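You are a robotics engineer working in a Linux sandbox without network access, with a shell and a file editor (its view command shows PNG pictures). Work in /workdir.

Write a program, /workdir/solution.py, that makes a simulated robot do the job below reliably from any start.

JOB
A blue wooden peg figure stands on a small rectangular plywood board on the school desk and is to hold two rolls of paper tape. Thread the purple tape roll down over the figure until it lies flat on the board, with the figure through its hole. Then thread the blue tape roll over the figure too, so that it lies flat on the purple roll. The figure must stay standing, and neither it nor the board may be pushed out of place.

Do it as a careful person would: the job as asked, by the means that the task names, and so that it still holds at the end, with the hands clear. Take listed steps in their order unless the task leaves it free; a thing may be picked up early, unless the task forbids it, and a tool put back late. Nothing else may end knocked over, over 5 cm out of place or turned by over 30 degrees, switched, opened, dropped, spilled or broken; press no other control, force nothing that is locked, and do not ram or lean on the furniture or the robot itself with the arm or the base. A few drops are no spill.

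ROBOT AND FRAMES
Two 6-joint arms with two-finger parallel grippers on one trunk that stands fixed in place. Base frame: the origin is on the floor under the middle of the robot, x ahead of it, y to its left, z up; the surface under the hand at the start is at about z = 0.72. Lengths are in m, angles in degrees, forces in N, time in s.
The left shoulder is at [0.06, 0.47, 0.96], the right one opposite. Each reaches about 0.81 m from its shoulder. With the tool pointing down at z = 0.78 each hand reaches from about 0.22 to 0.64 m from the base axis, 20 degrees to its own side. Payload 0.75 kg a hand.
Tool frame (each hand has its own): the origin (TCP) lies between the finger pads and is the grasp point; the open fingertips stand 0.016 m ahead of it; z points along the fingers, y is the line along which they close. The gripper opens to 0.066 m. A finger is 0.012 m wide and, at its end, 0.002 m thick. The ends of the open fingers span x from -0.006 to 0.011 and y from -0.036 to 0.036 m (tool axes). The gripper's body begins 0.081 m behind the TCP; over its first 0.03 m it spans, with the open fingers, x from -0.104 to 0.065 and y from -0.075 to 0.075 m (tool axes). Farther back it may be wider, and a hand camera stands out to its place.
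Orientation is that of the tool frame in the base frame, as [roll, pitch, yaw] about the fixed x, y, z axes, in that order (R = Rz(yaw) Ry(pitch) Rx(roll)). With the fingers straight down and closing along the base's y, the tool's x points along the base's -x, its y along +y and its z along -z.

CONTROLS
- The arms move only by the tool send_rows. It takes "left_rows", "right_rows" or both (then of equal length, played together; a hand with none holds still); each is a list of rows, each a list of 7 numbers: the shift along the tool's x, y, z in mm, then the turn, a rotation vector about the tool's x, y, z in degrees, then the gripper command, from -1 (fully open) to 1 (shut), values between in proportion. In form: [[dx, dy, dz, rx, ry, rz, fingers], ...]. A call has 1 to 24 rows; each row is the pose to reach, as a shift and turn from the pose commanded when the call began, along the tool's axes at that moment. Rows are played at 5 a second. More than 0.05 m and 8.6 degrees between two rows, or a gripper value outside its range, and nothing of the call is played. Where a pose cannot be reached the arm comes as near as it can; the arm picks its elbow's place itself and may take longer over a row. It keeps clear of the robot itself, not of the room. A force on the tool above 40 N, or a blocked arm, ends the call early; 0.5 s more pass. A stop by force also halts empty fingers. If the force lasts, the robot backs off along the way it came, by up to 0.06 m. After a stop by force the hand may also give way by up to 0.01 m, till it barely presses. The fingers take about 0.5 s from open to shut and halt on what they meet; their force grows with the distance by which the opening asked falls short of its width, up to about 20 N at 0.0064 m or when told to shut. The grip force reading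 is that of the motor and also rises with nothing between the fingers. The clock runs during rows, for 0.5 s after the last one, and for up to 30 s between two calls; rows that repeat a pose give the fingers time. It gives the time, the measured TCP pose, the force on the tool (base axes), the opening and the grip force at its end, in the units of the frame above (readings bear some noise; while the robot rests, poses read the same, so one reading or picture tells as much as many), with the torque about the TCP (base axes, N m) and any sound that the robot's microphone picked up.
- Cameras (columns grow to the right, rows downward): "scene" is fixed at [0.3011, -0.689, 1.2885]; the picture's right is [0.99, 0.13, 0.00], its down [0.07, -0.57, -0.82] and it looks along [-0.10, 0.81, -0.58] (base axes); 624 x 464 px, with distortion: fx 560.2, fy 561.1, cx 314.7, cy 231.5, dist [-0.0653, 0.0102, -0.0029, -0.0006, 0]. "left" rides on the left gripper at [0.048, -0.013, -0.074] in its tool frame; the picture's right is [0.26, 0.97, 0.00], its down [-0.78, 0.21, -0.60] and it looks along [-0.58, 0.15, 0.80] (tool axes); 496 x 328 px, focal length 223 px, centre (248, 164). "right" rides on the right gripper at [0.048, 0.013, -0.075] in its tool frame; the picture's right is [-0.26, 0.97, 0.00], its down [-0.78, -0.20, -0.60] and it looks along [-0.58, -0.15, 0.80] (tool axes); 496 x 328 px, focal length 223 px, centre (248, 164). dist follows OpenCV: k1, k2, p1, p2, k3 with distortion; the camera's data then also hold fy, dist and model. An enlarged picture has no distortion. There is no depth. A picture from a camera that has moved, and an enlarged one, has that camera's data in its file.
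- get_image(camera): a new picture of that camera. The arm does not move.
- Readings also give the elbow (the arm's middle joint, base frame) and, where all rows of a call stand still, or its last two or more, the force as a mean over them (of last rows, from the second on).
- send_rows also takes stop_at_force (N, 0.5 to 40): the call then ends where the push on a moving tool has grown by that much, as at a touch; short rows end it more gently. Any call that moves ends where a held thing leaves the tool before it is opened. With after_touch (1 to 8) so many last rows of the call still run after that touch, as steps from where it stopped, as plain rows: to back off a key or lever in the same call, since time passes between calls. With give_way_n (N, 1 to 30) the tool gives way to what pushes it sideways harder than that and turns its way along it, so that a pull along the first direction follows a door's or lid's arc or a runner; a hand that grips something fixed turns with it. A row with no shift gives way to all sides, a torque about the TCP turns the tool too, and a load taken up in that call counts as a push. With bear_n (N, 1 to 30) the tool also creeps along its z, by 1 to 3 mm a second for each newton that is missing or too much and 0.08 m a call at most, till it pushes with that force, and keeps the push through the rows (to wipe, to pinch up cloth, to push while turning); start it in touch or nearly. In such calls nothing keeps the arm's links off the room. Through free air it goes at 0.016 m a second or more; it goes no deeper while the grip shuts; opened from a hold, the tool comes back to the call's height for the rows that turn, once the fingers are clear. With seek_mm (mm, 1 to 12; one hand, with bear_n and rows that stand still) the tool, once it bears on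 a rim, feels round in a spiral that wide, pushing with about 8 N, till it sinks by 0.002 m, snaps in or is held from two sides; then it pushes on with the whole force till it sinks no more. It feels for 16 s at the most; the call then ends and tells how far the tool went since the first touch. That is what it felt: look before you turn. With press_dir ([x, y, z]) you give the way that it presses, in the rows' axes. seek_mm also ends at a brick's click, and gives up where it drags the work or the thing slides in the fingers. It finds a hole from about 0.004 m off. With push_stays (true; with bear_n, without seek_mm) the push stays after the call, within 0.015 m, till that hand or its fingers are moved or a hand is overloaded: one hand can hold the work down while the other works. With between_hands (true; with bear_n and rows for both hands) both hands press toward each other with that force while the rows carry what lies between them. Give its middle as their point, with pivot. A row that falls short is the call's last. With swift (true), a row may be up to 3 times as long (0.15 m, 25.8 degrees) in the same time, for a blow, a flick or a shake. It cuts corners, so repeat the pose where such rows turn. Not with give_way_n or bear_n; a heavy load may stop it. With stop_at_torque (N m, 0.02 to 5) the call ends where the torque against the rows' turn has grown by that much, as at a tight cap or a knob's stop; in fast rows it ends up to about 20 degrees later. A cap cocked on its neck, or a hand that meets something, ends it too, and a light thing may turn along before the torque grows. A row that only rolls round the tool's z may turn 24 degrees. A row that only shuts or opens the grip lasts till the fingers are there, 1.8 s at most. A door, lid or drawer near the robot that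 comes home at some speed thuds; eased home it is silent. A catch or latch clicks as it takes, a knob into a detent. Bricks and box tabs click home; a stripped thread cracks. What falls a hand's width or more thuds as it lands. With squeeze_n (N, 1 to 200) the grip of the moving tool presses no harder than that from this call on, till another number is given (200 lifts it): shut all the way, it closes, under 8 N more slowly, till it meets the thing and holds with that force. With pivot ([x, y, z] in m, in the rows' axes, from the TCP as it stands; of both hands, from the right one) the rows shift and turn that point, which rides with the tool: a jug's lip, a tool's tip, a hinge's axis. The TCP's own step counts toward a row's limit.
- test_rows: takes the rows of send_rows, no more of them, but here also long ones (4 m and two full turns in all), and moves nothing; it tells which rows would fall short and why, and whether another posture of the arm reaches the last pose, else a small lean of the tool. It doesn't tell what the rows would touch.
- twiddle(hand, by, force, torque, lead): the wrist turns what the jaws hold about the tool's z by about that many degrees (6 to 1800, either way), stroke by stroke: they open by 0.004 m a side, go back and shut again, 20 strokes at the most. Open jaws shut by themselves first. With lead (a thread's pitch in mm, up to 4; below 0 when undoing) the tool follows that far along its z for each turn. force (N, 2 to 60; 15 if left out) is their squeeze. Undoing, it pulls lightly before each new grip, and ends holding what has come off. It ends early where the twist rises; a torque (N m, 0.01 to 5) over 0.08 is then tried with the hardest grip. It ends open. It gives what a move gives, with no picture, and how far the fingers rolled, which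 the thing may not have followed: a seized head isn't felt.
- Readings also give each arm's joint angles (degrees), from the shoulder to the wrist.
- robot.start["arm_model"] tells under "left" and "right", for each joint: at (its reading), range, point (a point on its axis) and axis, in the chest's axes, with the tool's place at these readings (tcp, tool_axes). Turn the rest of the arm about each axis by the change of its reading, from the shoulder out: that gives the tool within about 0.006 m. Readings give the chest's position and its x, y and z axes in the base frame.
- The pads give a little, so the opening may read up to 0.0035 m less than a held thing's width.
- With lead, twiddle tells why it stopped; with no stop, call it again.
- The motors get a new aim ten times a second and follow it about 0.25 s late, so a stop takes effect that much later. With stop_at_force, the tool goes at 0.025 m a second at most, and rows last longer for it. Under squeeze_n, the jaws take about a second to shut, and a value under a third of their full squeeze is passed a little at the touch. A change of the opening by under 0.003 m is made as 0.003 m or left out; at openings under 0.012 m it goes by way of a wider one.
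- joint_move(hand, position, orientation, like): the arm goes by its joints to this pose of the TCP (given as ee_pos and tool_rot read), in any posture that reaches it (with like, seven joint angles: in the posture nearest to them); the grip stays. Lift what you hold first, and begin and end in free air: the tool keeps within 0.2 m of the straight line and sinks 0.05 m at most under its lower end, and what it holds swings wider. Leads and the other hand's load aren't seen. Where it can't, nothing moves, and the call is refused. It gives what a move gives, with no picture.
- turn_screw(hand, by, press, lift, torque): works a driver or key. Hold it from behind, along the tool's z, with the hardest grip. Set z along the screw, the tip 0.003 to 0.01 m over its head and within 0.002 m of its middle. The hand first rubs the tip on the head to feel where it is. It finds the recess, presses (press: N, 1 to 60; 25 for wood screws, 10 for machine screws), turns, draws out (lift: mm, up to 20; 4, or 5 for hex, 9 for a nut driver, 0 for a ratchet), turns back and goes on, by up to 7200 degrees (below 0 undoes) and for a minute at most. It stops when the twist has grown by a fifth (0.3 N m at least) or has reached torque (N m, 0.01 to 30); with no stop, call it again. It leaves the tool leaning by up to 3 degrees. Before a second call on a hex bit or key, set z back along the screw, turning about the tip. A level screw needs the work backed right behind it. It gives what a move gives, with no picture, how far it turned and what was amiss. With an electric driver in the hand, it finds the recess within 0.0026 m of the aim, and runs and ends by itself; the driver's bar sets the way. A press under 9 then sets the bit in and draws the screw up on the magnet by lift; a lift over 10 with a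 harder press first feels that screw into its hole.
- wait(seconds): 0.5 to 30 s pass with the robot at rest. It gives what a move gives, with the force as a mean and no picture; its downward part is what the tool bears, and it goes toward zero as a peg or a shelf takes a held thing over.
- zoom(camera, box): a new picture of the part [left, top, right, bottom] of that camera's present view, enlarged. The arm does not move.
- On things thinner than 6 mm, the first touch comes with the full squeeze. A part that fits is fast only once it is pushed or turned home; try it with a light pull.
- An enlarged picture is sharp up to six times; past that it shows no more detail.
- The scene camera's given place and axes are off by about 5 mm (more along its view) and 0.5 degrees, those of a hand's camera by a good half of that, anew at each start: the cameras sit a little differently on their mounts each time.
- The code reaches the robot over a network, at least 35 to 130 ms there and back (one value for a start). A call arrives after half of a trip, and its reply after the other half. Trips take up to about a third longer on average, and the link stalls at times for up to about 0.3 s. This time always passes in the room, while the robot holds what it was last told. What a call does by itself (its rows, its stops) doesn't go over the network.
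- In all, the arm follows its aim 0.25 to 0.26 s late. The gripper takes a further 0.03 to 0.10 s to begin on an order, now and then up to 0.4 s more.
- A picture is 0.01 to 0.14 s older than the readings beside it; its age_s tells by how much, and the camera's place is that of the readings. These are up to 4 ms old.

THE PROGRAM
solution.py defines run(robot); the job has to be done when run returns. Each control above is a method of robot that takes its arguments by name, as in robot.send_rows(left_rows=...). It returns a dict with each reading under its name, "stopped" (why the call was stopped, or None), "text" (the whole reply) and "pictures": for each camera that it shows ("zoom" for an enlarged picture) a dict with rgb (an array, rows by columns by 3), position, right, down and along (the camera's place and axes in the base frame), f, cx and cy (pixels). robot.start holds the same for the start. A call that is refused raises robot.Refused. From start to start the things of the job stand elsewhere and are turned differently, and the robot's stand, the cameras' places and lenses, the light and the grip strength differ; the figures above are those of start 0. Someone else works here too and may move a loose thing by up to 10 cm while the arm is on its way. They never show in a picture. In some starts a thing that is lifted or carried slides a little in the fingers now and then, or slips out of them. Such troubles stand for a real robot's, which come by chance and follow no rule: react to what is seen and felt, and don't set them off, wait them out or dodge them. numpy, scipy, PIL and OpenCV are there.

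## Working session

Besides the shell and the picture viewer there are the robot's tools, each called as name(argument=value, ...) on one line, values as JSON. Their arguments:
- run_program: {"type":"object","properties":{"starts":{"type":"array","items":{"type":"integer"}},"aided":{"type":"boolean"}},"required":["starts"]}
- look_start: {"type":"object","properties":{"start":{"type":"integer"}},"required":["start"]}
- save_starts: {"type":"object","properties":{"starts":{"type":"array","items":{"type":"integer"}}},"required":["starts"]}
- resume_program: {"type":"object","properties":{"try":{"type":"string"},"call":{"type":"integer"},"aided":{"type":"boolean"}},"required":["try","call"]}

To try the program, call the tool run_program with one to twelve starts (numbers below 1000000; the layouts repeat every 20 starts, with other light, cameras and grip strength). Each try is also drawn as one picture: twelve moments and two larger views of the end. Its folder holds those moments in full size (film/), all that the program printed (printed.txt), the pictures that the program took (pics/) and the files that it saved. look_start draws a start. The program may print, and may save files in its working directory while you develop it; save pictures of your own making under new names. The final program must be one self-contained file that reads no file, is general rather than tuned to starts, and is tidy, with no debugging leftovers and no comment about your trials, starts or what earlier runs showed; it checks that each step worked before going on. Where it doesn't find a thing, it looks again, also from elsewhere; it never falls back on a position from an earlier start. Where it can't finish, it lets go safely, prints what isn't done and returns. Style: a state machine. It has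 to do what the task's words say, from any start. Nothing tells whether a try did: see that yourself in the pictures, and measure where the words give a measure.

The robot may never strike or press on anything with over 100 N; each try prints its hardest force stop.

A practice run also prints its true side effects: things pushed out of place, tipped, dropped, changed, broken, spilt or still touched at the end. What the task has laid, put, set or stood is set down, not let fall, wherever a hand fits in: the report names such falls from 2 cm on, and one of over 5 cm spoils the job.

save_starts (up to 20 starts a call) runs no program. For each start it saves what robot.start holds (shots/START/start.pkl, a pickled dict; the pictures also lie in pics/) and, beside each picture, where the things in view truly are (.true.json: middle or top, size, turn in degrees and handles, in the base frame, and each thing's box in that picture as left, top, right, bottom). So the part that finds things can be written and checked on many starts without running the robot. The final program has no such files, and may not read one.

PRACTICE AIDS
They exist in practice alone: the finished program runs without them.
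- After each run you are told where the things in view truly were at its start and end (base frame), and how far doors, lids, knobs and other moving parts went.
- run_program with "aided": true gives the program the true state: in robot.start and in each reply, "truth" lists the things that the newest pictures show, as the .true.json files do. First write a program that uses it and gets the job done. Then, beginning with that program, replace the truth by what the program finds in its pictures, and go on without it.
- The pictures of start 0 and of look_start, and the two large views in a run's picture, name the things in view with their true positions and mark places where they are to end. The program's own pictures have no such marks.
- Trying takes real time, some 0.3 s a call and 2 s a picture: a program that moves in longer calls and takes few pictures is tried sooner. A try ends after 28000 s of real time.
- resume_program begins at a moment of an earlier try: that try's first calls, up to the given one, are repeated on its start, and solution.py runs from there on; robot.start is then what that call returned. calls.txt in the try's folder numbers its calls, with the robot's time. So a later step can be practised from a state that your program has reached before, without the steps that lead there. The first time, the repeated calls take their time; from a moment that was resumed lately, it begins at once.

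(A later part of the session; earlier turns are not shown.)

```bash
cd /workdir; ls; ls dev; wc -l dev/p1.py dev/p2.py dev/p3.py dev/log.py; cat dev/build.sh; cat dev/p1.py
```

```text
dev
ov.py
ov2.py
pics
runs
shots
solution.py
start0
an1.py
an2.py
an3.py
an4.py
base.py
both.sh
build.sh
data.pkl
dbg.py
e1.py
e2.py
e3.py
kin.py
log.py
p1.py
p1_old.py
p1_v1.py
p1_v2.py
p2.py
p2_old.py
p3.py
p3_v1.py
sheet.py
show.py
sum.py
t1.py
t2.py
t3.py
t4.py
t5.py
t6.py
t7.py
t8.py
t9.py
tips.py
  558 dev/p1.py
  186 dev/p2.py
  376 dev/p3.py
   59 dev/log.py
 1179 total
cd /workdir
if [ "$1" = final ]; then cat dev/p1.py dev/p2.py dev/p3.py | grep -v '# DEV$' > solution.py
else cat dev/p1.py dev/p2.py dev/p3.py dev/log.py $@ > solution.py; fi
python -c "import ast;ast.parse(open('solution.py').read())"; wc -l solution.py
"""Threads the purple and then the blue tape roll over the standing peg figure.

The scene camera finds the things roughly. Whatever needs millimetres is measured in the hand
camera, by fitting the outlines of the roll, the figure and the board, because the arms' own
readings are several millimetres and degrees off. The job itself is the state machine in Job.
"""
from collections import Counter, namedtuple
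from enum import Enum

import cv2
import numpy as np
from scipy.spatial.transform import Rotation

# The things, in metres.
DESK_Z = 0.72
DESK_TINT = 0.7  # blue over red
BOARD_LENGTH, BOARD_WIDTH, BOARD_THICKNESS = 0.14, 0.08, 0.008
BOARD_Z = DESK_Z + BOARD_THICKNESS
ROLL_RADIUS, HOLE_RADIUS, ROLL_HEIGHT = 0.0239, 0.0157, 0.015
BODY_PROFILE = np.array([(0.0, 0.0108), (0.021, 0.0127), (0.037, 0.0088), (0.041, 0.005)])  # height, radius
HEAD_HEIGHT, HEAD_RADIUS = 0.050, 0.0102
FIGURE_HEIGHT = HEAD_HEIGHT + HEAD_RADIUS
TRAVEL_Z = DESK_Z + 0.125  # a TCP this high keeps the fingers and a held roll above everything

# The fingers: how far they reach beyond the TCP, and the open tips' outlines as the hand camera
# sees them (tool x and y in millimetres, at that reach).
FINGER_REACH = 0.016
FAR_FINGER = [(5.4, 48.9), (9.1, 33.1), (-1.0, 33.1), (-17.5, 44.2)]
NEAR_FINGER = [(5.0, 45.0), (9.1, 33.1), (-1.0, 33.1), (-16.6, 38.6)]

UP = np.array([0.0, 0.0, 1.0])


# ----------------------------------------------------------------------------------- geometry

class Pose(namedtuple("Pose", "point frame")):
    """The TCP, a roll's middle, the figure's foot or the middle of the board's top, with its axes."""

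    @property
    def axis(self):
        return self.frame[:, 2]

    def inside(self, other):
        """This pose in the other one's frame."""
        return Pose(other.frame.T @ (self.point - other.point), other.frame.T @ self.frame)

    def carried_by(self, other):
        """The reverse of inside."""
        return Pose(other.point + other.frame @ self.point, other.frame @ self.frame)

    def shifted(self, by):
        return Pose(self.point + by, self.frame)


def upright(point):
    return Pose(np.array(point, float), np.eye(3))


def unit(v):
    return v / np.maximum(np.linalg.norm(v, axis=-1, keepdims=True), 1e-12)


def turn(vector):
    return Rotation.from_rotvec(vector).as_matrix()


def turn_vector(matrix):
    return Rotation.from_matrix(matrix).as_rotvec()


def turn_between(a, b):
    """The smallest rotation that takes direction a to direction b."""
    normal = np.cross(a, b)
    return turn(unit(normal) * np.arctan2(np.linalg.norm(normal), a @ b))


def degrees_between(a, b):
    return float(np.degrees(np.arccos(np.clip(a @ b, -1, 1))))


def between(start, end, shares, metres, degrees):
    """Poses on the straight way to the end, about so many metres and degrees apart."""
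    way, swing = end.point - start.point, turn_vector(end.frame @ start.frame.T)
    count = int(np.ceil(max(1, np.linalg.norm(way) / metres, np.degrees(np.linalg.norm(swing)) / degrees)))
    return [Pose(start.point + share * way, turn(share * swing) @ start.frame) for share in shares(count)]


def circle(centre, axis, radius, count=72):
    frame = turn_between(UP, axis)
    angles = np.linspace(0, 2 * np.pi, count, endpoint=False)[:, None]
    return centre + radius * (np.cos(angles) * frame[:, 0] + np.sin(angles) * frame[:, 1])


def in_work_area(point):
    return 0.15 < point[0] < 0.8 and abs(point[1]) < 0.55


def along_and_across(pose, points):
    """The points' height along the pose's axis and their distance from it."""
    offset = points - pose.point
    along = offset @ pose.axis
    return along, np.linalg.norm(offset - along[..., None] * pose.axis, axis=-1)


# ------------------------------------------------------------------------------------- vision

def balanced(rgb):
    """The picture without its colour cast, which the desk's wood shows."""
    red, green, blue = rgb.reshape(-1, 3).T
    wood = (red > 110) & (red > green) & (green > blue)
    cast = np.clip(np.median(blue[wood] / red[wood]) / DESK_TINT, 0.8, 1.2) if wood.any() else 1.0
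    return rgb / np.float32([1, np.sqrt(cast), cast])


class View:
    """A picture with its camera."""

    def __init__(self, picture, shift=0.0):
        self.rgb = np.asarray(picture["rgb"], np.uint8)
        self.smooth = balanced(cv2.GaussianBlur(self.rgb.astype(np.float32), (0, 0), 0.8))
        self.size = np.array(self.rgb.shape[1::-1])
        self.origin = np.array(picture["position"], float) + shift
        self.axes = Rotation.from_matrix([picture[k] for k in ("right", "down", "along")]).as_matrix()
        self.focal = np.array([picture["f"], picture.get("fy", picture["f"])], float)
        self.centre = np.array([picture["cx"], picture["cy"]], float) - 0.5
        self.dist = np.array(picture.get("dist", np.zeros(5)), float)

    def project(self, points):
        local = (points - self.origin) @ self.axes.T
        x, y = np.moveaxis(local[..., :2] / np.maximum(local[..., 2:], 1e-3), -1, 0)
        k1, k2, p1, p2, k3 = self.dist
        r2 = np.minimum(x * x + y * y, 2.0)
        gain = 1 + r2 * (k1 + r2 * (k2 + r2 * k3))
        bent = np.stack([x * gain + 2 * p1 * x * y + p2 * (r2 + 2 * x * x),
                         y * gain + 2 * p2 * x * y + p1 * (r2 + 2 * y * y)], -1)
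        return bent * self.focal + self.centre

    def on_level(self, pixel, z):
        """Where the pixel's ray meets the level plane at height z, or None."""
        bent = ((np.asarray(pixel, float) - self.centre) / self.focal).reshape(1, 1, 2)
        ray = unit(np.append(cv2.undistortPoints(bent, np.eye(3), self.dist), 1.0) @ self.axes)
        if ray[2] > -0.1 or self.origin[2] <= z:
            return None
        return self.origin + ray * (z - self.origin[2]) / ray[2]

    def pixels_per_metre(self, point):
        return self.focal[0] / max((point - self.origin) @ self.axes[2], 0.02)

    def shows(self, points, margin=0):
        pixels = self.project(points)
        return np.all((pixels >= margin) & (pixels <= self.size - 1 - margin), axis=-1)

    def sample(self, pixels):
        pixels = pixels.astype(np.float32)
        return cv2.remap(self.smooth, pixels[..., 0], pixels[..., 1], cv2.INTER_LINEAR,
                         borderMode=cv2.BORDER_REPLICATE)

    def hull_mask(self, points):
        mask = np.zeros(self.rgb.shape[:2], np.uint8)
        pixels = np.clip(self.project(points), -4000, 4000)
        cv2.fillConvexPoly(mask, cv2.convexHull(np.round(pixels * 16).astype(np.int32)), 1, shift=4)
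        return mask > 0

    def within(self, points, solid, margin=0.0):
        """Which of the points appear inside the outline of a convex solid, by margin pixels."""
        hull = cv2.convexHull(self.project(solid).astype(np.float32))
        return np.array([cv2.pointPolygonTest(hull, tuple(p), True) > margin for p in self.project(points)])

    def circle_normals(self, points):
        pixels = self.project(points)
        normals = unit(np.roll(pixels, 1, 0) - np.roll(pixels, -1, 0))[:, ::-1] * (1, -1)
        return normals * np.sign(np.sum(normals * (pixels - pixels.mean(0))))


def has_colour(rgb, colour):
    red, green, blue = rgb[..., 0], rgb[..., 1], rgb[..., 2]
    if colour == "purple":
        return (blue - green > 0.33 * blue + 8) & (red - green > 0.3 * (blue - green)) & (red < 1.1 * blue)
    if colour == "blue":
        return (blue - red > 0.4 * blue + 14) & (green > red - 0.05 * blue) & (green < 0.8 * blue)
    if colour == "glossy blue":  # pales towards the edges
        return (blue - red > 0.05 * blue + 3) & (green > red - 0.05 * blue)
    if colour == "wood":
        return (red > 1.15 * blue + 2) & (red > green)
    return (green > 70) & (green > 0.95 * blue) & (green > 0.7 * red)  # pale plywood


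# Points on a thing's edges, their normals in the picture (pointing away from the colour), the
# colour beside them, and which of them can be sought from afar as the place where that colour ends.
Outline = namedtuple("Outline", "points normals colour border")


def hull_outline(view, points, colour, count=90):
    """Evenly spaced points on the outline of a convex solid."""
    pixels = view.project(points)
    order = cv2.convexHull(pixels.astype(np.float32), returnPoints=False)[:, 0]
    order = np.append(order, order[0])
    steps = np.diff(pixels[order], axis=0)
    length = np.append(0, np.cumsum(np.linalg.norm(steps, axis=1)))
    spots = (np.arange(count) + 0.5) * length[-1] / count
    spaced = np.stack([np.interp(spots, length, points[order, k]) for k in range(3)], 1)
    tangents = unit(steps[np.clip(np.searchsorted(length, spots) - 1, 0, len(steps) - 1)])
    return Outline(spaced, tangents[:, ::-1] * (1, -1), colour, np.ones(count, bool))


class Roll:
    """The shape of a tape roll."""

    def __init__(self, colour):
        self.colour = colour

    def guesses(self, view, pixel):
        point = view.on_level(pixel, DESK_Z + ROLL_HEIGHT / 2)
        return [] if point is None else [upright(point)]

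    def contains(self, pose, points, margin):
        along, across = along_and_across(pose, points)
        return ((abs(along) < ROLL_HEIGHT / 2 + margin) & (across < ROLL_RADIUS + margin)
                & (across > HOLE_RADIUS - margin))

    def rims(self, view, pose, radius):
        """The rim that faces the camera, and the other one."""
        half = pose.axis * np.copysign(ROLL_HEIGHT / 2, (view.origin - pose.point) @ pose.axis)
        return circle(pose.point + half, pose.axis, radius), circle(pose.point - half, pose.axis, radius)

    def mask(self, view, pose):
        near, far = self.rims(view, pose, HOLE_RADIUS)
        hole = view.hull_mask(near) & view.hull_mask(far)
        return view.hull_mask(np.vstack(self.rims(view, pose, ROLL_RADIUS))) & ~hole

    coloured_mask = mask

    def outlines(self, view, pose):
        outer = self.rims(view, pose, ROLL_RADIUS)
        near, far = self.rims(view, pose, HOLE_RADIUS)
        crease = np.sum(unit(outer[0] - outer[0].mean(0)) * unit(view.origin - outer[0]), 1) > 0.25
        through = view.within(far, near)
        return [hull_outline(view, np.vstack(outer), self.colour),
                Outline(outer[0][crease], view.circle_normals(outer[0])[crease], self.colour, ~crease[crease]),
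                Outline(near, -view.circle_normals(near), self.colour, view.within(near, far)),
                Outline(far[through], -view.circle_normals(far)[through], self.colour, through[through])]


class Figure:
    """The shape of the peg figure: a blue body of revolution under a wooden ball."""
    colour = "glossy blue"

    def guesses(self, view, pixel):
        point = view.on_level(pixel, BOARD_Z + 0.02)
        return [] if point is None else [upright(point - 0.02 * UP)]

    def contains(self, pose, points, margin):
        along, across = along_and_across(pose, points)
        body = (along > 0) & (along < BODY_PROFILE[-1, 0]) & (across < np.interp(along, *BODY_PROFILE.T) + margin)
        return body | (np.hypot(along - HEAD_HEIGHT, across) < HEAD_RADIUS + margin)

    def body(self, pose):
        return np.vstack([circle(pose.point + height * pose.axis, pose.axis, radius)
                          for height, radius in BODY_PROFILE])

    def head(self, view, pose):
        centre = pose.point + HEAD_HEIGHT * pose.axis
        sight = view.origin - centre
        ratio = min(HEAD_RADIUS / np.linalg.norm(sight), 0.9)
        return circle(centre + sight * ratio ** 2, unit(sight), HEAD_RADIUS * np.sqrt(1 - ratio ** 2))

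    def mask(self, view, pose):
        return view.hull_mask(self.body(pose)) | view.hull_mask(self.head(view, pose))

    def coloured_mask(self, view, pose):
        return view.hull_mask(self.body(pose)) & ~view.hull_mask(self.head(view, pose))

    def outlines(self, view, pose):
        body, head = self.body(pose), self.head(view, pose)
        normals, collar = view.circle_normals(head), view.within(head, body, 2)
        return [hull_outline(view, body, self.colour),
                Outline(head[collar], -normals[collar], self.colour, collar[collar]),
                Outline(head[~collar], normals[~collar], "wood", collar[~collar])]


class Board:
    """The shape of the board's top."""
    colour = "plywood"

    def contains(self, pose, points, margin):
        return np.zeros(points.shape[:-1], bool)

    def corners(self, pose):
        signs = np.array([(1, 1, 0), (-1, 1, 0), (-1, -1, 0), (1, -1, 0)])
        return pose.point + signs * (BOARD_LENGTH / 2, BOARD_WIDTH / 2, 0) @ pose.frame.T

    def outlines(self, view, pose):
        corners, outlines = self.corners(pose), []
        for start, end in zip(corners, np.roll(corners, -1, 0)):
            count = int(np.linalg.norm(end - start) / 0.002)
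            points = start + np.linspace(0.03, 0.97, count)[:, None] * (end - start)
            if np.cross(end - start, pose.axis) @ (view.origin - start) > 0:  # this side shows, down to the desk
                points = points - BOARD_THICKNESS * pose.axis
            normals = unit(np.gradient(view.project(points), axis=0))[:, ::-1] * (-1, 1)
            outlines.append(Outline(points, normals, self.colour, np.ones(count, bool)))
        return outlines


PURPLE, BLUE, FIGURE, BOARD = Roll("purple"), Roll("blue"), Figure(), Board()


def hidden(view, points, shape, pose, margin):
    """Which of the points the shape, grown by the margin, hides from the camera."""
    ways = np.arange(0.0, 0.16, 0.001)[:, None, None] * unit(view.origin - points)
    return shape.contains(pose, points + ways, margin).any(0)


def edge_offsets(view, pixels, normals, colour, border, reach, coarse):
    """How far along each normal the edge lies in the picture, in pixels; NaN where none is seen."""
    pad = 4
    steps = np.arange(-reach - pad, reach + pad + 1, dtype=float)
    line = pixels[:, None] + steps[None, :, None] * normals[:, None]
    sideways = (normals[:, ::-1] * (1, -1))[:, None]
    profile = np.mean([view.sample(line + k * sideways) for k in (-1, 0, 1)], axis=0)
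    own = has_colour(profile, colour)
    places, rows = steps[pad:-pad], np.arange(len(pixels))

    def shifted(values, by):
        return values[:, pad + by:len(steps) - pad + by]

    if coarse and colour not in ("wood", "plywood"):  # these two differ little from the desk
        ends = shifted(own, -2) & shifted(own, 0) & ~shifted(own, 1) & ~shifted(own, 3) & border[:, None]
        best = np.where(ends, abs(places), np.inf).argmin(1)
        return np.where(ends[rows, best], places[best] + 0.5, np.nan)
    change = np.gradient(profile, axis=1)
    slope = np.linalg.norm(change, axis=2)
    before, at, after = (shifted(slope, by) for by in (-1, 0, 1))
    peak = (at >= before) & (at >= after) & (at > 2.5) & (shifted(own, -2) | shifted(own, -4))
    if colour == "plywood":  # paler than the desk and its own sides, which are not as dark as a finger
        peak &= (shifted(change[..., 1], 0) < 0) & (shifted(profile[..., 0], 4) > 0.35 * shifted(profile[..., 0], -4))
    score = np.where(peak, np.sqrt(at) * np.exp(-(places / reach) ** 2), 0)
    best = score.argmax(1)
    offsets = places + 0.5 * (after - before) / np.maximum(2 * at - before - after, 1e-6)
    return np.where(score[rows, best] > 0, offsets[rows, best], np.nan)


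def edge_equations(view, shape, pose, others, reach, coarse):
    """For each point of the visible outline: the point, its pixels per metre across the outline, its offset."""
    equations = [np.zeros((0, 7))]
    for outline in shape.outlines(view, pose):
        usable = view.shows(outline.points, 4) & ~hidden(view, outline.points, shape, pose, -0.0007)
        for other, place in others:
            usable &= ~hidden(view, outline.points, other, place, 0.001)
        if usable.any():
            points, normals = outline.points[usable], outline.normals[usable]
            pixels = view.project(points)
            gains = [np.sum((view.project(points + step) - pixels) * normals, 1) / 1e-5 for step in np.eye(3) * 1e-5]
            offsets = edge_offsets(view, pixels, normals, outline.colour, outline.border[usable], reach, coarse)
            equations.append(np.column_stack([points, *gains, offsets]))
    return np.split(np.vstack(equations), [3, 6], axis=1)


# count: how many points of the visible outline lie on edges; support: their share of it;
# weakest: that share for the worst of the parts that are in fair view.
Fit = namedtuple("Fit", "pose riders count support weakest")


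def fit_shape(view, shape, guess, others=(), spread=0.02, tilt=6.0, search=0.008, riders=(), slide=0.001):
    """Fits the shape's outlines to the picture's edges, beginning at and leaning on a guess.

    others are (shape, pose) pairs that may hide it. spread (m) and tilt (degrees) tell how far the
    guess may be off along and about its own axes, and search (m) how far to look for edges.
    riders are pairs that stand on it, in its frame; they may be off by slide (m) in its plane.
    """
    scale = view.pixels_per_metre(guess.point)
    noise = max(0.5, 0.00015 * scale)
    prior = np.eye(6 + 2 * len(riders)) / slide ** 2
    prior[:3, :3] = (guess.frame / np.square(spread)) @ guess.frame.T
    prior[3:6, 3:6] = (guess.frame / np.square(np.radians(tilt))) @ guess.frame.T
    wide = int(search * scale)
    pose, seats, slid = guess, riders, np.zeros((len(riders), 2))
    for reach, coarse in [(reach, True) for reach in (wide, wide, wide // 2) if reach > 3] + [(4, False), (3, False)]:
        parts = [(shape, pose)] + [(rider, seat.carried_by(pose)) for rider, seat in seats]
        rows, offsets = [], []
        for number, part in enumerate(parts):
            points, gains, found = edge_equations(view, *part, [*others, *parts[:number], *parts[number + 1:]],
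                                                  reach, coarse)
            slides = np.kron(np.eye(len(parts))[number, 1:], gains @ pose.frame[:, :2])
            rows.append(np.hstack([gains, np.cross(points - pose.point, gains), slides]))
            offsets.append(found[:, 0])
        visible = np.array([len(found) for found in offsets])
        if visible.sum() < 10:
            return Fit(guess, riders, 0, 0.0, 0.0)
        seen = np.isfinite(np.concatenate(offsets))
        rows, offsets = np.vstack(rows)[seen], np.concatenate(offsets)[seen]
        drift = np.concatenate([guess.point - pose.point, turn_vector(guess.frame @ pose.frame.T), -slid.ravel()])
        step = np.zeros(len(prior))
        for width in np.geomspace(reach, max(2 * noise, reach / 5), 5):
            # Neighbouring edge points share their errors, so each counts for a ninth.
            weights = 1 / (1 + ((offsets - rows @ step) / width) ** 2) ** 2 / (3 * noise) ** 2
            step = np.linalg.solve(rows.T @ (rows * weights[:, None]) + prior,
                                   rows.T @ (weights * offsets) + prior @ drift)
        pose, slid = Pose(pose.point + step[:3], turn(step[3:6]) @ pose.frame), slid + step[6:].reshape(-1, 2)
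        seats = [(rider, seat.shifted(np.append(by, 0))) for (rider, seat), by in zip(riders, slid)]
    owners = np.repeat(np.arange(len(parts)), visible)[seen]
    counts = np.bincount(owners[abs(offsets - rows @ step) < 2 * noise], minlength=len(parts))
    print("   partsup", np.round(counts / np.maximum(visible, 1), 2).tolist(), visible.tolist()) if len(riders) and search == 0.003 and slide > 0.0003 else None  # DEV
    return Fit(pose, seats, counts.sum(), counts.sum() / visible.sum(),
               np.min(counts / np.maximum(visible, 1), where=visible >= 30, initial=1))


def overlap(view, shape, pose, others=()):
    """Intersection over union of the shape's coloured part and that colour close around it."""
    drawn = shape.coloured_mask(view, pose)
    width = 2 * int(np.clip(0.004 * view.pixels_per_metre(pose.point), 2, 20)) + 1
    region = cv2.dilate(drawn.astype(np.uint8), np.ones((width, width), np.uint8)) > 0
    for other, place in others:
        region &= ~other.mask(view, place)
    seen = has_colour(view.smooth, shape.colour)
    return np.sum(drawn & seen & region) / max(np.sum((drawn | seen) & region), 30)


def blobs(view, colour, others=()):
    """Pixels to seek a thing of this colour at: the middles of its patches on the desk, and their ends."""
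    mask = has_colour(view.smooth, colour)
    for other, place in others:
        mask &= cv2.dilate(other.mask(view, place).astype(np.uint8), np.ones((5, 5), np.uint8)) == 0
    count, labels, stats, middles = cv2.connectedComponentsWithStats(mask.astype(np.uint8))
    for label in range(1, count):
        point = view.on_level(middles[label], DESK_Z + ROLL_HEIGHT)
        if point is None or not in_work_area(point):
            continue
        if 1.5e-4 < stats[label, cv2.CC_STAT_AREA] / view.pixels_per_metre(point) ** 2 < 8e-3:
            spreads, ways = np.linalg.eigh(np.cov(np.argwhere(labels == label)[:, ::-1].T))
            yield from middles[label] + np.outer([0, -1, 1], np.sqrt(spreads[1]) * ways[:, 1])


def find(view, shape, others=()):
    """Seeks the shape all over the picture. Returns its pose, or None."""
    best, best_score = None, 0.3
    for pixel in blobs(view, shape.colour, others):
        for guess in shape.guesses(view, pixel):
            for search in (0.015, 0.004):
                fit = fit_shape(view, shape, guess, others, spread=(0.02, 0.02, 0.004), tilt=3, search=search)
                guess = guess._replace(point=np.append(fit.pose.point[:2], guess.point[2]))
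            score = fit.support * overlap(view, shape, fit.pose, others)
            if score > best_score:
                best, best_score = fit.pose, score
    return best


def follow(view, shape, guess, others=(), tilt=6.0):
    """Measures a thing that is near the guess. Returns its pose, or None if it isn't there."""
    for search in (0.012, 0.003):
        fit = fit_shape(view, shape, guess, others, tilt=tilt, search=search)
        guess = fit.pose
    return fit.pose if fit.support > 0.6 and overlap(view, shape, fit.pose, others) > 0.55 else None


def clutter(view, points, desk):
    """The share of the points that don't look like bare desk, whose colour is taken around desk."""
    def tints(places):
        colours = view.sample(view.project(places)[None])[0] + 4
        return np.log(colours[:, :2] / colours[:, 1:]), view.shows(places) & (colours.max(1) > 45)

    around, seen = tints(np.vstack([circle(desk, UP, radius) for radius in (0.04, 0.06, 0.08)]))
    bare = np.median(around[seen], axis=0) if seen.any() else 0
    own, seen = tints(points)
    return np.mean(np.where(seen, np.clip(np.linalg.norm(own - bare, axis=1) / 0.06 - 0.7, 0, 1), 0.2))


def fingertip_shift(view, tool, side):
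    """How far the hand camera truly sits from its given place (tool axes), from the open fingertips."""
    light = cv2.resize(view.smooth.max(2), None, fx=2, fy=2, interpolation=cv2.INTER_CUBIC)
    half, slack = 44, 48
    rows, offsets = [], []
    for sign in (-1, 1):
        wedge = np.array(NEAR_FINGER if (sign > 0) == (side == "right") else FAR_FINGER) * (0.001, 0.001 * sign)
        points = tool.point + np.column_stack([wedge, np.full(4, FINGER_REACH)]) @ tool.frame.T
        tip = points[1:3].mean(0)
        middle = np.round(2 * view.project(tip) + 0.5).astype(int)
        drawn = np.zeros((2 * half + 1,) * 2, np.uint8)
        corners = 2 * view.project(points) + 0.5 - middle + half
        cv2.fillPoly(drawn, [np.round(corners * 16).astype(np.int32)], 1, shift=4)
        band = cv2.morphologyEx(drawn, cv2.MORPH_GRADIENT, np.ones((11, 11), np.uint8))
        band &= cv2.circle(np.zeros_like(drawn), (half, half), half, 1, -1)
        left, top = middle - half - slack
        window = light[top:top + 2 * (half + slack) + 1, left:left + 2 * (half + slack) + 1]
        inside, outside = (cv2.matchTemplate(window, (part / part.sum()).astype(np.float32), cv2.TM_CCORR)
                           for part in (band & drawn, band & (1 - drawn)))
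        column, row = cv2.minMaxLoc(outside - inside)[3]
        if inside[row, column] > 0.55 * outside[row, column]:
            return None
        offsets.append((np.array([column, row]) - slack) / 2)
        rows.append(np.stack([view.project(tip - step) - view.project(tip)
                              for step in tool.frame.T * 1e-4], 1) / 1e-4)
    rows, offsets = np.vstack(rows), np.concatenate(offsets)
    shift = np.linalg.lstsq(rows, offsets, rcond=None)[0]
    return shift if np.abs(rows @ shift - offsets).max() < 2.5 else None


class Stand:
    """The board with the figure and the rolls on it, followed from picture to picture."""

    def __init__(self):
        self.pose = None  # the board's
        self.seats = {FIGURE: upright((0, 0, 0))}  # the poses on it

    @property
    def rolls(self):
        return [shape for shape in self.seats if shape is not FIGURE]

    @property
    def top(self):
        """The height above the board at which the next roll comes to lie."""
        return len(self.rolls) * ROLL_HEIGHT

    def add(self, roll):
        self.seats[roll] = self.seats[FIGURE].shifted((self.top + ROLL_HEIGHT / 2) * UP)

    def remove(self, roll):
        del self.seats[roll]

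    def place(self, shape):
        return self.seats[shape].carried_by(self.pose)

    def things(self, but=None):
        return [(shape, self.place(shape)) for shape in self.seats if shape is not but]

    def fit(self, view, guess, others, **leeway):
        return fit_shape(view, BOARD, guess, others, riders=list(self.seats.items()), **leeway)

    def locate(self, view, others=()):
        """Seeks the stand all over the picture. Tells whether the figure stands there."""
        guesses = [self.pose] if self.pose else []
        anchor = list(self.seats)[-1]
        seen = find(view, anchor, others)
        if seen:
            frames = [self.pose.frame] if self.pose else [turn(np.radians(yaw) * UP) for yaw in range(0, 180, 15)]
            guesses += [Pose(seen.point - frame @ self.seats[anchor].point, frame) for frame in frames]
        if not guesses:
            return False
        self.pose = max((self.fit(view, guess, others, spread=0.012, tilt=(3, 3, 12), search=0.012, slide=0.0003)
                         for guess in guesses), key=lambda fit: fit.count).pose
        return self.follow(view, others, moved=0.06, slide=0.002) and self.shows(view, FIGURE, others)

    def follow(self, view, others, moved, slide=0.0008):
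        """Measures the stand anew after the camera has moved so far. Tells whether all of it fits."""
        leeway = dict(spread=0.0006 + 0.06 * moved, tilt=0.2 + 15 * moved)
        fit = self.fit(view, self.pose, others, search=0.003 + 0.15 * moved, slide=0.0002, **leeway)
        fit = self.fit(view, fit.pose, others, search=0.003, slide=slide, **leeway)
        if fit.support > 0.4:
            self.pose, self.seats = fit.pose, dict(fit.riders)
        return fit.support > 0.4 and fit.weakest > 0.3

    def shows(self, view, shape, others=()):
        """Whether the picture shows this part in its place, standing or lying flat."""
        others = [*others, *self.things(but=shape)]
        fit = fit_shape(view, shape, self.place(shape), others, spread=0.003, tilt=3, search=0.002)
        pose = fit.pose.inside(self.place(shape))
        print("   shows", shape.colour, shape is FIGURE, round(fit.support, 2), fit.count, round(overlap(view, shape, fit.pose, others), 2), pose.point * 1000, round(degrees_between(pose.axis, UP), 1))  # DEV
        return (fit.support > 0.45 and (shape is FIGURE or overlap(view, shape, fit.pose, others) > 0.4)
                and np.linalg.norm(pose.point) < 0.005 and degrees_between(pose.axis, UP) < 6)
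```

```bash
cd /workdir; cat dev/p2.py
```

```text
# --------------------------------------------------------------------------------------- arms

HAND_LENGTH = 0.2      # from the wrist to the TCP
EASY_STRETCH = 0.55    # from the shoulder to the wrist; a straighter arm takes its own friction for a force
FULL_STRETCH = 0.568
LEANS = np.radians(np.arange(10, 39, 2))  # the hand leans outwards to reach farther
OPEN, SHUT = -1.0, 1.0
CLOSE_UP = np.array([83, 0, 413, 218])  # the part of the hand camera's picture that shows the work


class Dropped(Exception):
    """The roll has left the fingers."""


class Blocked(Exception):
    """The arm doesn't get where it is sent."""


def level_direction(heading):
    return np.array([np.cos(heading), np.sin(heading), 0.0])


def tool_axes(heading, lean):
    """Fingers down, leaning towards the heading, and closing level across it."""
    ahead = level_direction(heading)
    along, across = np.sin(lean) * ahead - np.cos(lean) * UP, np.cross(UP, ahead)
    return np.column_stack([np.cross(across, along), across, along])


class Arm:
    """One arm with its camera. Moves lead each joint by the angle that its friction makes it trail."""
    JOINTS = [0, 1, 3, 4, 5, 6]
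    TRAIL = np.radians([0.15, 1.1, 0.3, 0.14, 0.16, 0.14])
    STILL = np.radians([0.04, 0.05, 0.1, 0.15, 0.1, 0.2])  # a joint stays put for less than this

    def __init__(self, robot, side):
        self.robot, self.side = robot, side
        model, chest = robot.start["arm_model"][side], np.array(robot.start["chest position"])
        self.zero = np.radians(model["at"])[self.JOINTS]
        self.pivots = np.array(model["point"])[self.JOINTS] + chest
        self.hinges = unit(np.array(model["axis"])[self.JOINTS])
        self.shoulder = self.pivots[1]
        self.outward = int(np.sign(self.shoulder[1]))  # the sign of y on this arm's side
        self.read(robot.start)
        self.home = self.command = self.tool
        self.bias = np.zeros(6)
        self.trail = self.TRAIL.copy()
        self.doubt = np.array([np.diag([1.0, 0.02])] * 6)
        self.grip = OPEN
        self.held = None  # the held roll's pose in the tool frame
        self.camera_shifts = []

    def read(self, reply):
        self.tool = Pose(np.array(reply[f"{self.side}_ee_pos"]),
                         Rotation.from_euler("xyz", reply[f"{self.side}_tool_rot"], degrees=True).as_matrix())
        self.angles = np.radians(reply[f"{self.side}_joint angles"])[self.JOINTS]
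        self.gap = reply[f"{self.side}_finger_gap"]

    def look(self, box=None):
        """A picture of the hand camera, whose place is corrected by where it sees the open fingertips."""
        if box is not None:
            picture = self.robot.zoom(camera=self.side, box=box.tolist())["pictures"]["zoom"]
        else:
            picture = self.robot.get_image(camera=self.side)["pictures"][self.side]
            shift = fingertip_shift(View(picture), self.tool, self.side) if self.gap > 0.065 else None
            if shift is not None and self.tool.point[2] > DESK_Z + 0.04:
                self.camera_shifts.append(shift)
        return View(picture, self.tool.frame @ np.median(self.camera_shifts or [np.zeros(3)], axis=0))

    def heading(self, point):
        return np.arctan2(point[1] - self.shoulder[1], point[0] - self.shoulder[0])

    def distance(self, point):
        return np.linalg.norm((point - self.shoulder)[:2])

    def stretch(self, point, axes):
        return self.distance(point - HAND_LENGTH * axes[:, 2])

    def lean_for(self, point, swing=0.0):
        """The least lean with which the point is in easy reach, the hand swung that far aside; or None."""
        return next((lean for lean in LEANS
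                     if self.stretch(point, tool_axes(self.heading(point) + swing, lean)) <= EASY_STRETCH), None)

    def forward(self, angles):
        """The tool's pose at these joint angles, and its Jacobian."""
        rotation, shift, lines = np.eye(3), np.zeros(3), []
        for hinge, pivot, angle in zip(self.hinges, self.pivots, angles - self.zero):
            lines.append((rotation @ hinge, rotation @ pivot + shift))
            bend = turn(hinge * angle)
            shift, rotation = shift + rotation @ (pivot - bend @ pivot), rotation @ bend
        pose = self.home.carried_by(Pose(shift, rotation))
        hinges, pivots = np.array(lines).transpose(1, 0, 2)
        return pose, np.hstack([np.cross(hinges, pose.point - pivots), hinges]).T

    def inverse(self, pose, angles):
        weight = np.array([1, 1, 1, 0.1, 0.1, 0.1])
        for _ in range(12):
            here, jacobian = self.forward(angles)
            error = np.append(pose.point - here.point, turn_vector(pose.frame @ here.frame.T)) * weight
            if np.abs(error).max() < 2e-5:
                break
            jacobian = jacobian * weight[:, None]
            angles = angles + np.clip(np.linalg.solve(jacobian.T @ jacobian + 2e-4 * np.eye(6),
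                                                      jacobian.T @ error), -0.2, 0.2)
        return angles

    def play(self, poses):
        """Sends poses as rows, with more in between where they lie far apart. Tells whether all were played."""
        steps = [self.command]
        for pose in poses:
            steps += between(steps[-1], pose, lambda count: np.arange(1, count + 1) / count, 0.045, 8)
        for first in range(1, len(steps), 24):
            part = [step.inside(self.command) for step in steps[first:first + 24]]
            rows = [[*(1000 * step.point).tolist(), *np.degrees(turn_vector(step.frame)).tolist(), self.grip]
                    for step in part]
            reply = self.robot.send_rows(**{f"{self.side}_rows": rows})
            self.read(reply)
            self.command = self.tool if reply["stopped"] else steps[first + len(rows) - 1]
            if self.held and self.gap < 1.3 * ROLL_RADIUS:
                self.held = None
                raise Dropped
            if reply["stopped"]:
                return False
        return True

    def move(self, goal, pace=0.025, touch=False):
        """Moves the tool along a straight line, by about pace a row. With touch it may meet something."""
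        def eased(count):
            return (1 - np.cos(np.pi * np.arange(1, count + 2) / (count + 1))) / 2

        distance = np.linalg.norm(goal.point - self.tool.point)
        path = [self.inverse(self.tool, self.angles)]
        for pose in between(self.tool, goal, eased, pace, 4):
            path.append(self.inverse(pose, path[-1]))
        path = np.array(path)
        moving = np.ptp(path, axis=0) > self.STILL
        senses = np.sign(np.diff(path, axis=0)) * moving
        aims = np.where(moving, path, path[0]) + self.bias + self.trail * np.vstack([0.8 * senses[0], senses])
        played = self.play([self.forward(aim)[0] for aim in [*aims, aims[-1]]])
        if played and not touch and np.linalg.norm(goal.point - self.tool.point) < 0.02:
            self.learn(aims[-1], senses[-1], distance)

    def learn(self, aim, senses, distance):
        """Updates each joint's bias and trail from where it came to rest (a Kalman filter a joint)."""
        lag = np.clip(aim - self.inverse(self.tool, self.angles), -0.05, 0.05)
        for joint, sense in enumerate(senses):
            self.doubt[joint] += np.diag([0.003 + 0.5 * distance + 8 * distance ** 2, 0.0005 + 0.03 * distance])
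            if sense:
                row = np.array([1.0, sense])
                gain = self.doubt[joint] @ row / (row @ self.doubt[joint] @ row + 0.05)
                surprise = lag[joint] - self.bias[joint] - sense * self.trail[joint]
                self.bias[joint] += gain[0] * surprise
                self.trail[joint] = np.clip(self.trail[joint] + gain[1] * surprise,
                                            0.6 * self.TRAIL[joint], 1.6 * self.TRAIL[joint])
                self.doubt[joint] -= np.outer(gain, row @ self.doubt[joint])

    def go(self, goal, pace=0.025):
        """Moves through free air and checks that the tool got there."""
        for _ in range(3):
            self.move(goal, pace)
            if np.linalg.norm(goal.point - self.tool.point) < 0.012:
                return
        raise Blocked

    def rise(self, z, up=UP):
        if self.tool.point[2] < z - 0.01:
            self.go(self.tool.shifted((z - self.tool.point[2]) * up), pace=0.015)

    def travel(self, goal):
        """Goes to a pose above the things, clear over all of them."""
        self.rise(TRAVEL_Z)
        self.go(goal)

    def park(self):
        point = np.array([0.33, 0.4 * self.outward, DESK_Z + 0.28])
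        if np.linalg.norm(point - self.tool.point) > 0.03:
            self.travel(Pose(point, tool_axes(self.heading(point), 0.1)))

    def set_grip(self, grip):
        self.grip, self.held = grip, None
        for _ in range(3):
            self.play([self.command] * 3)
            if (self.gap > 0.063) == (grip == OPEN):
                return
```

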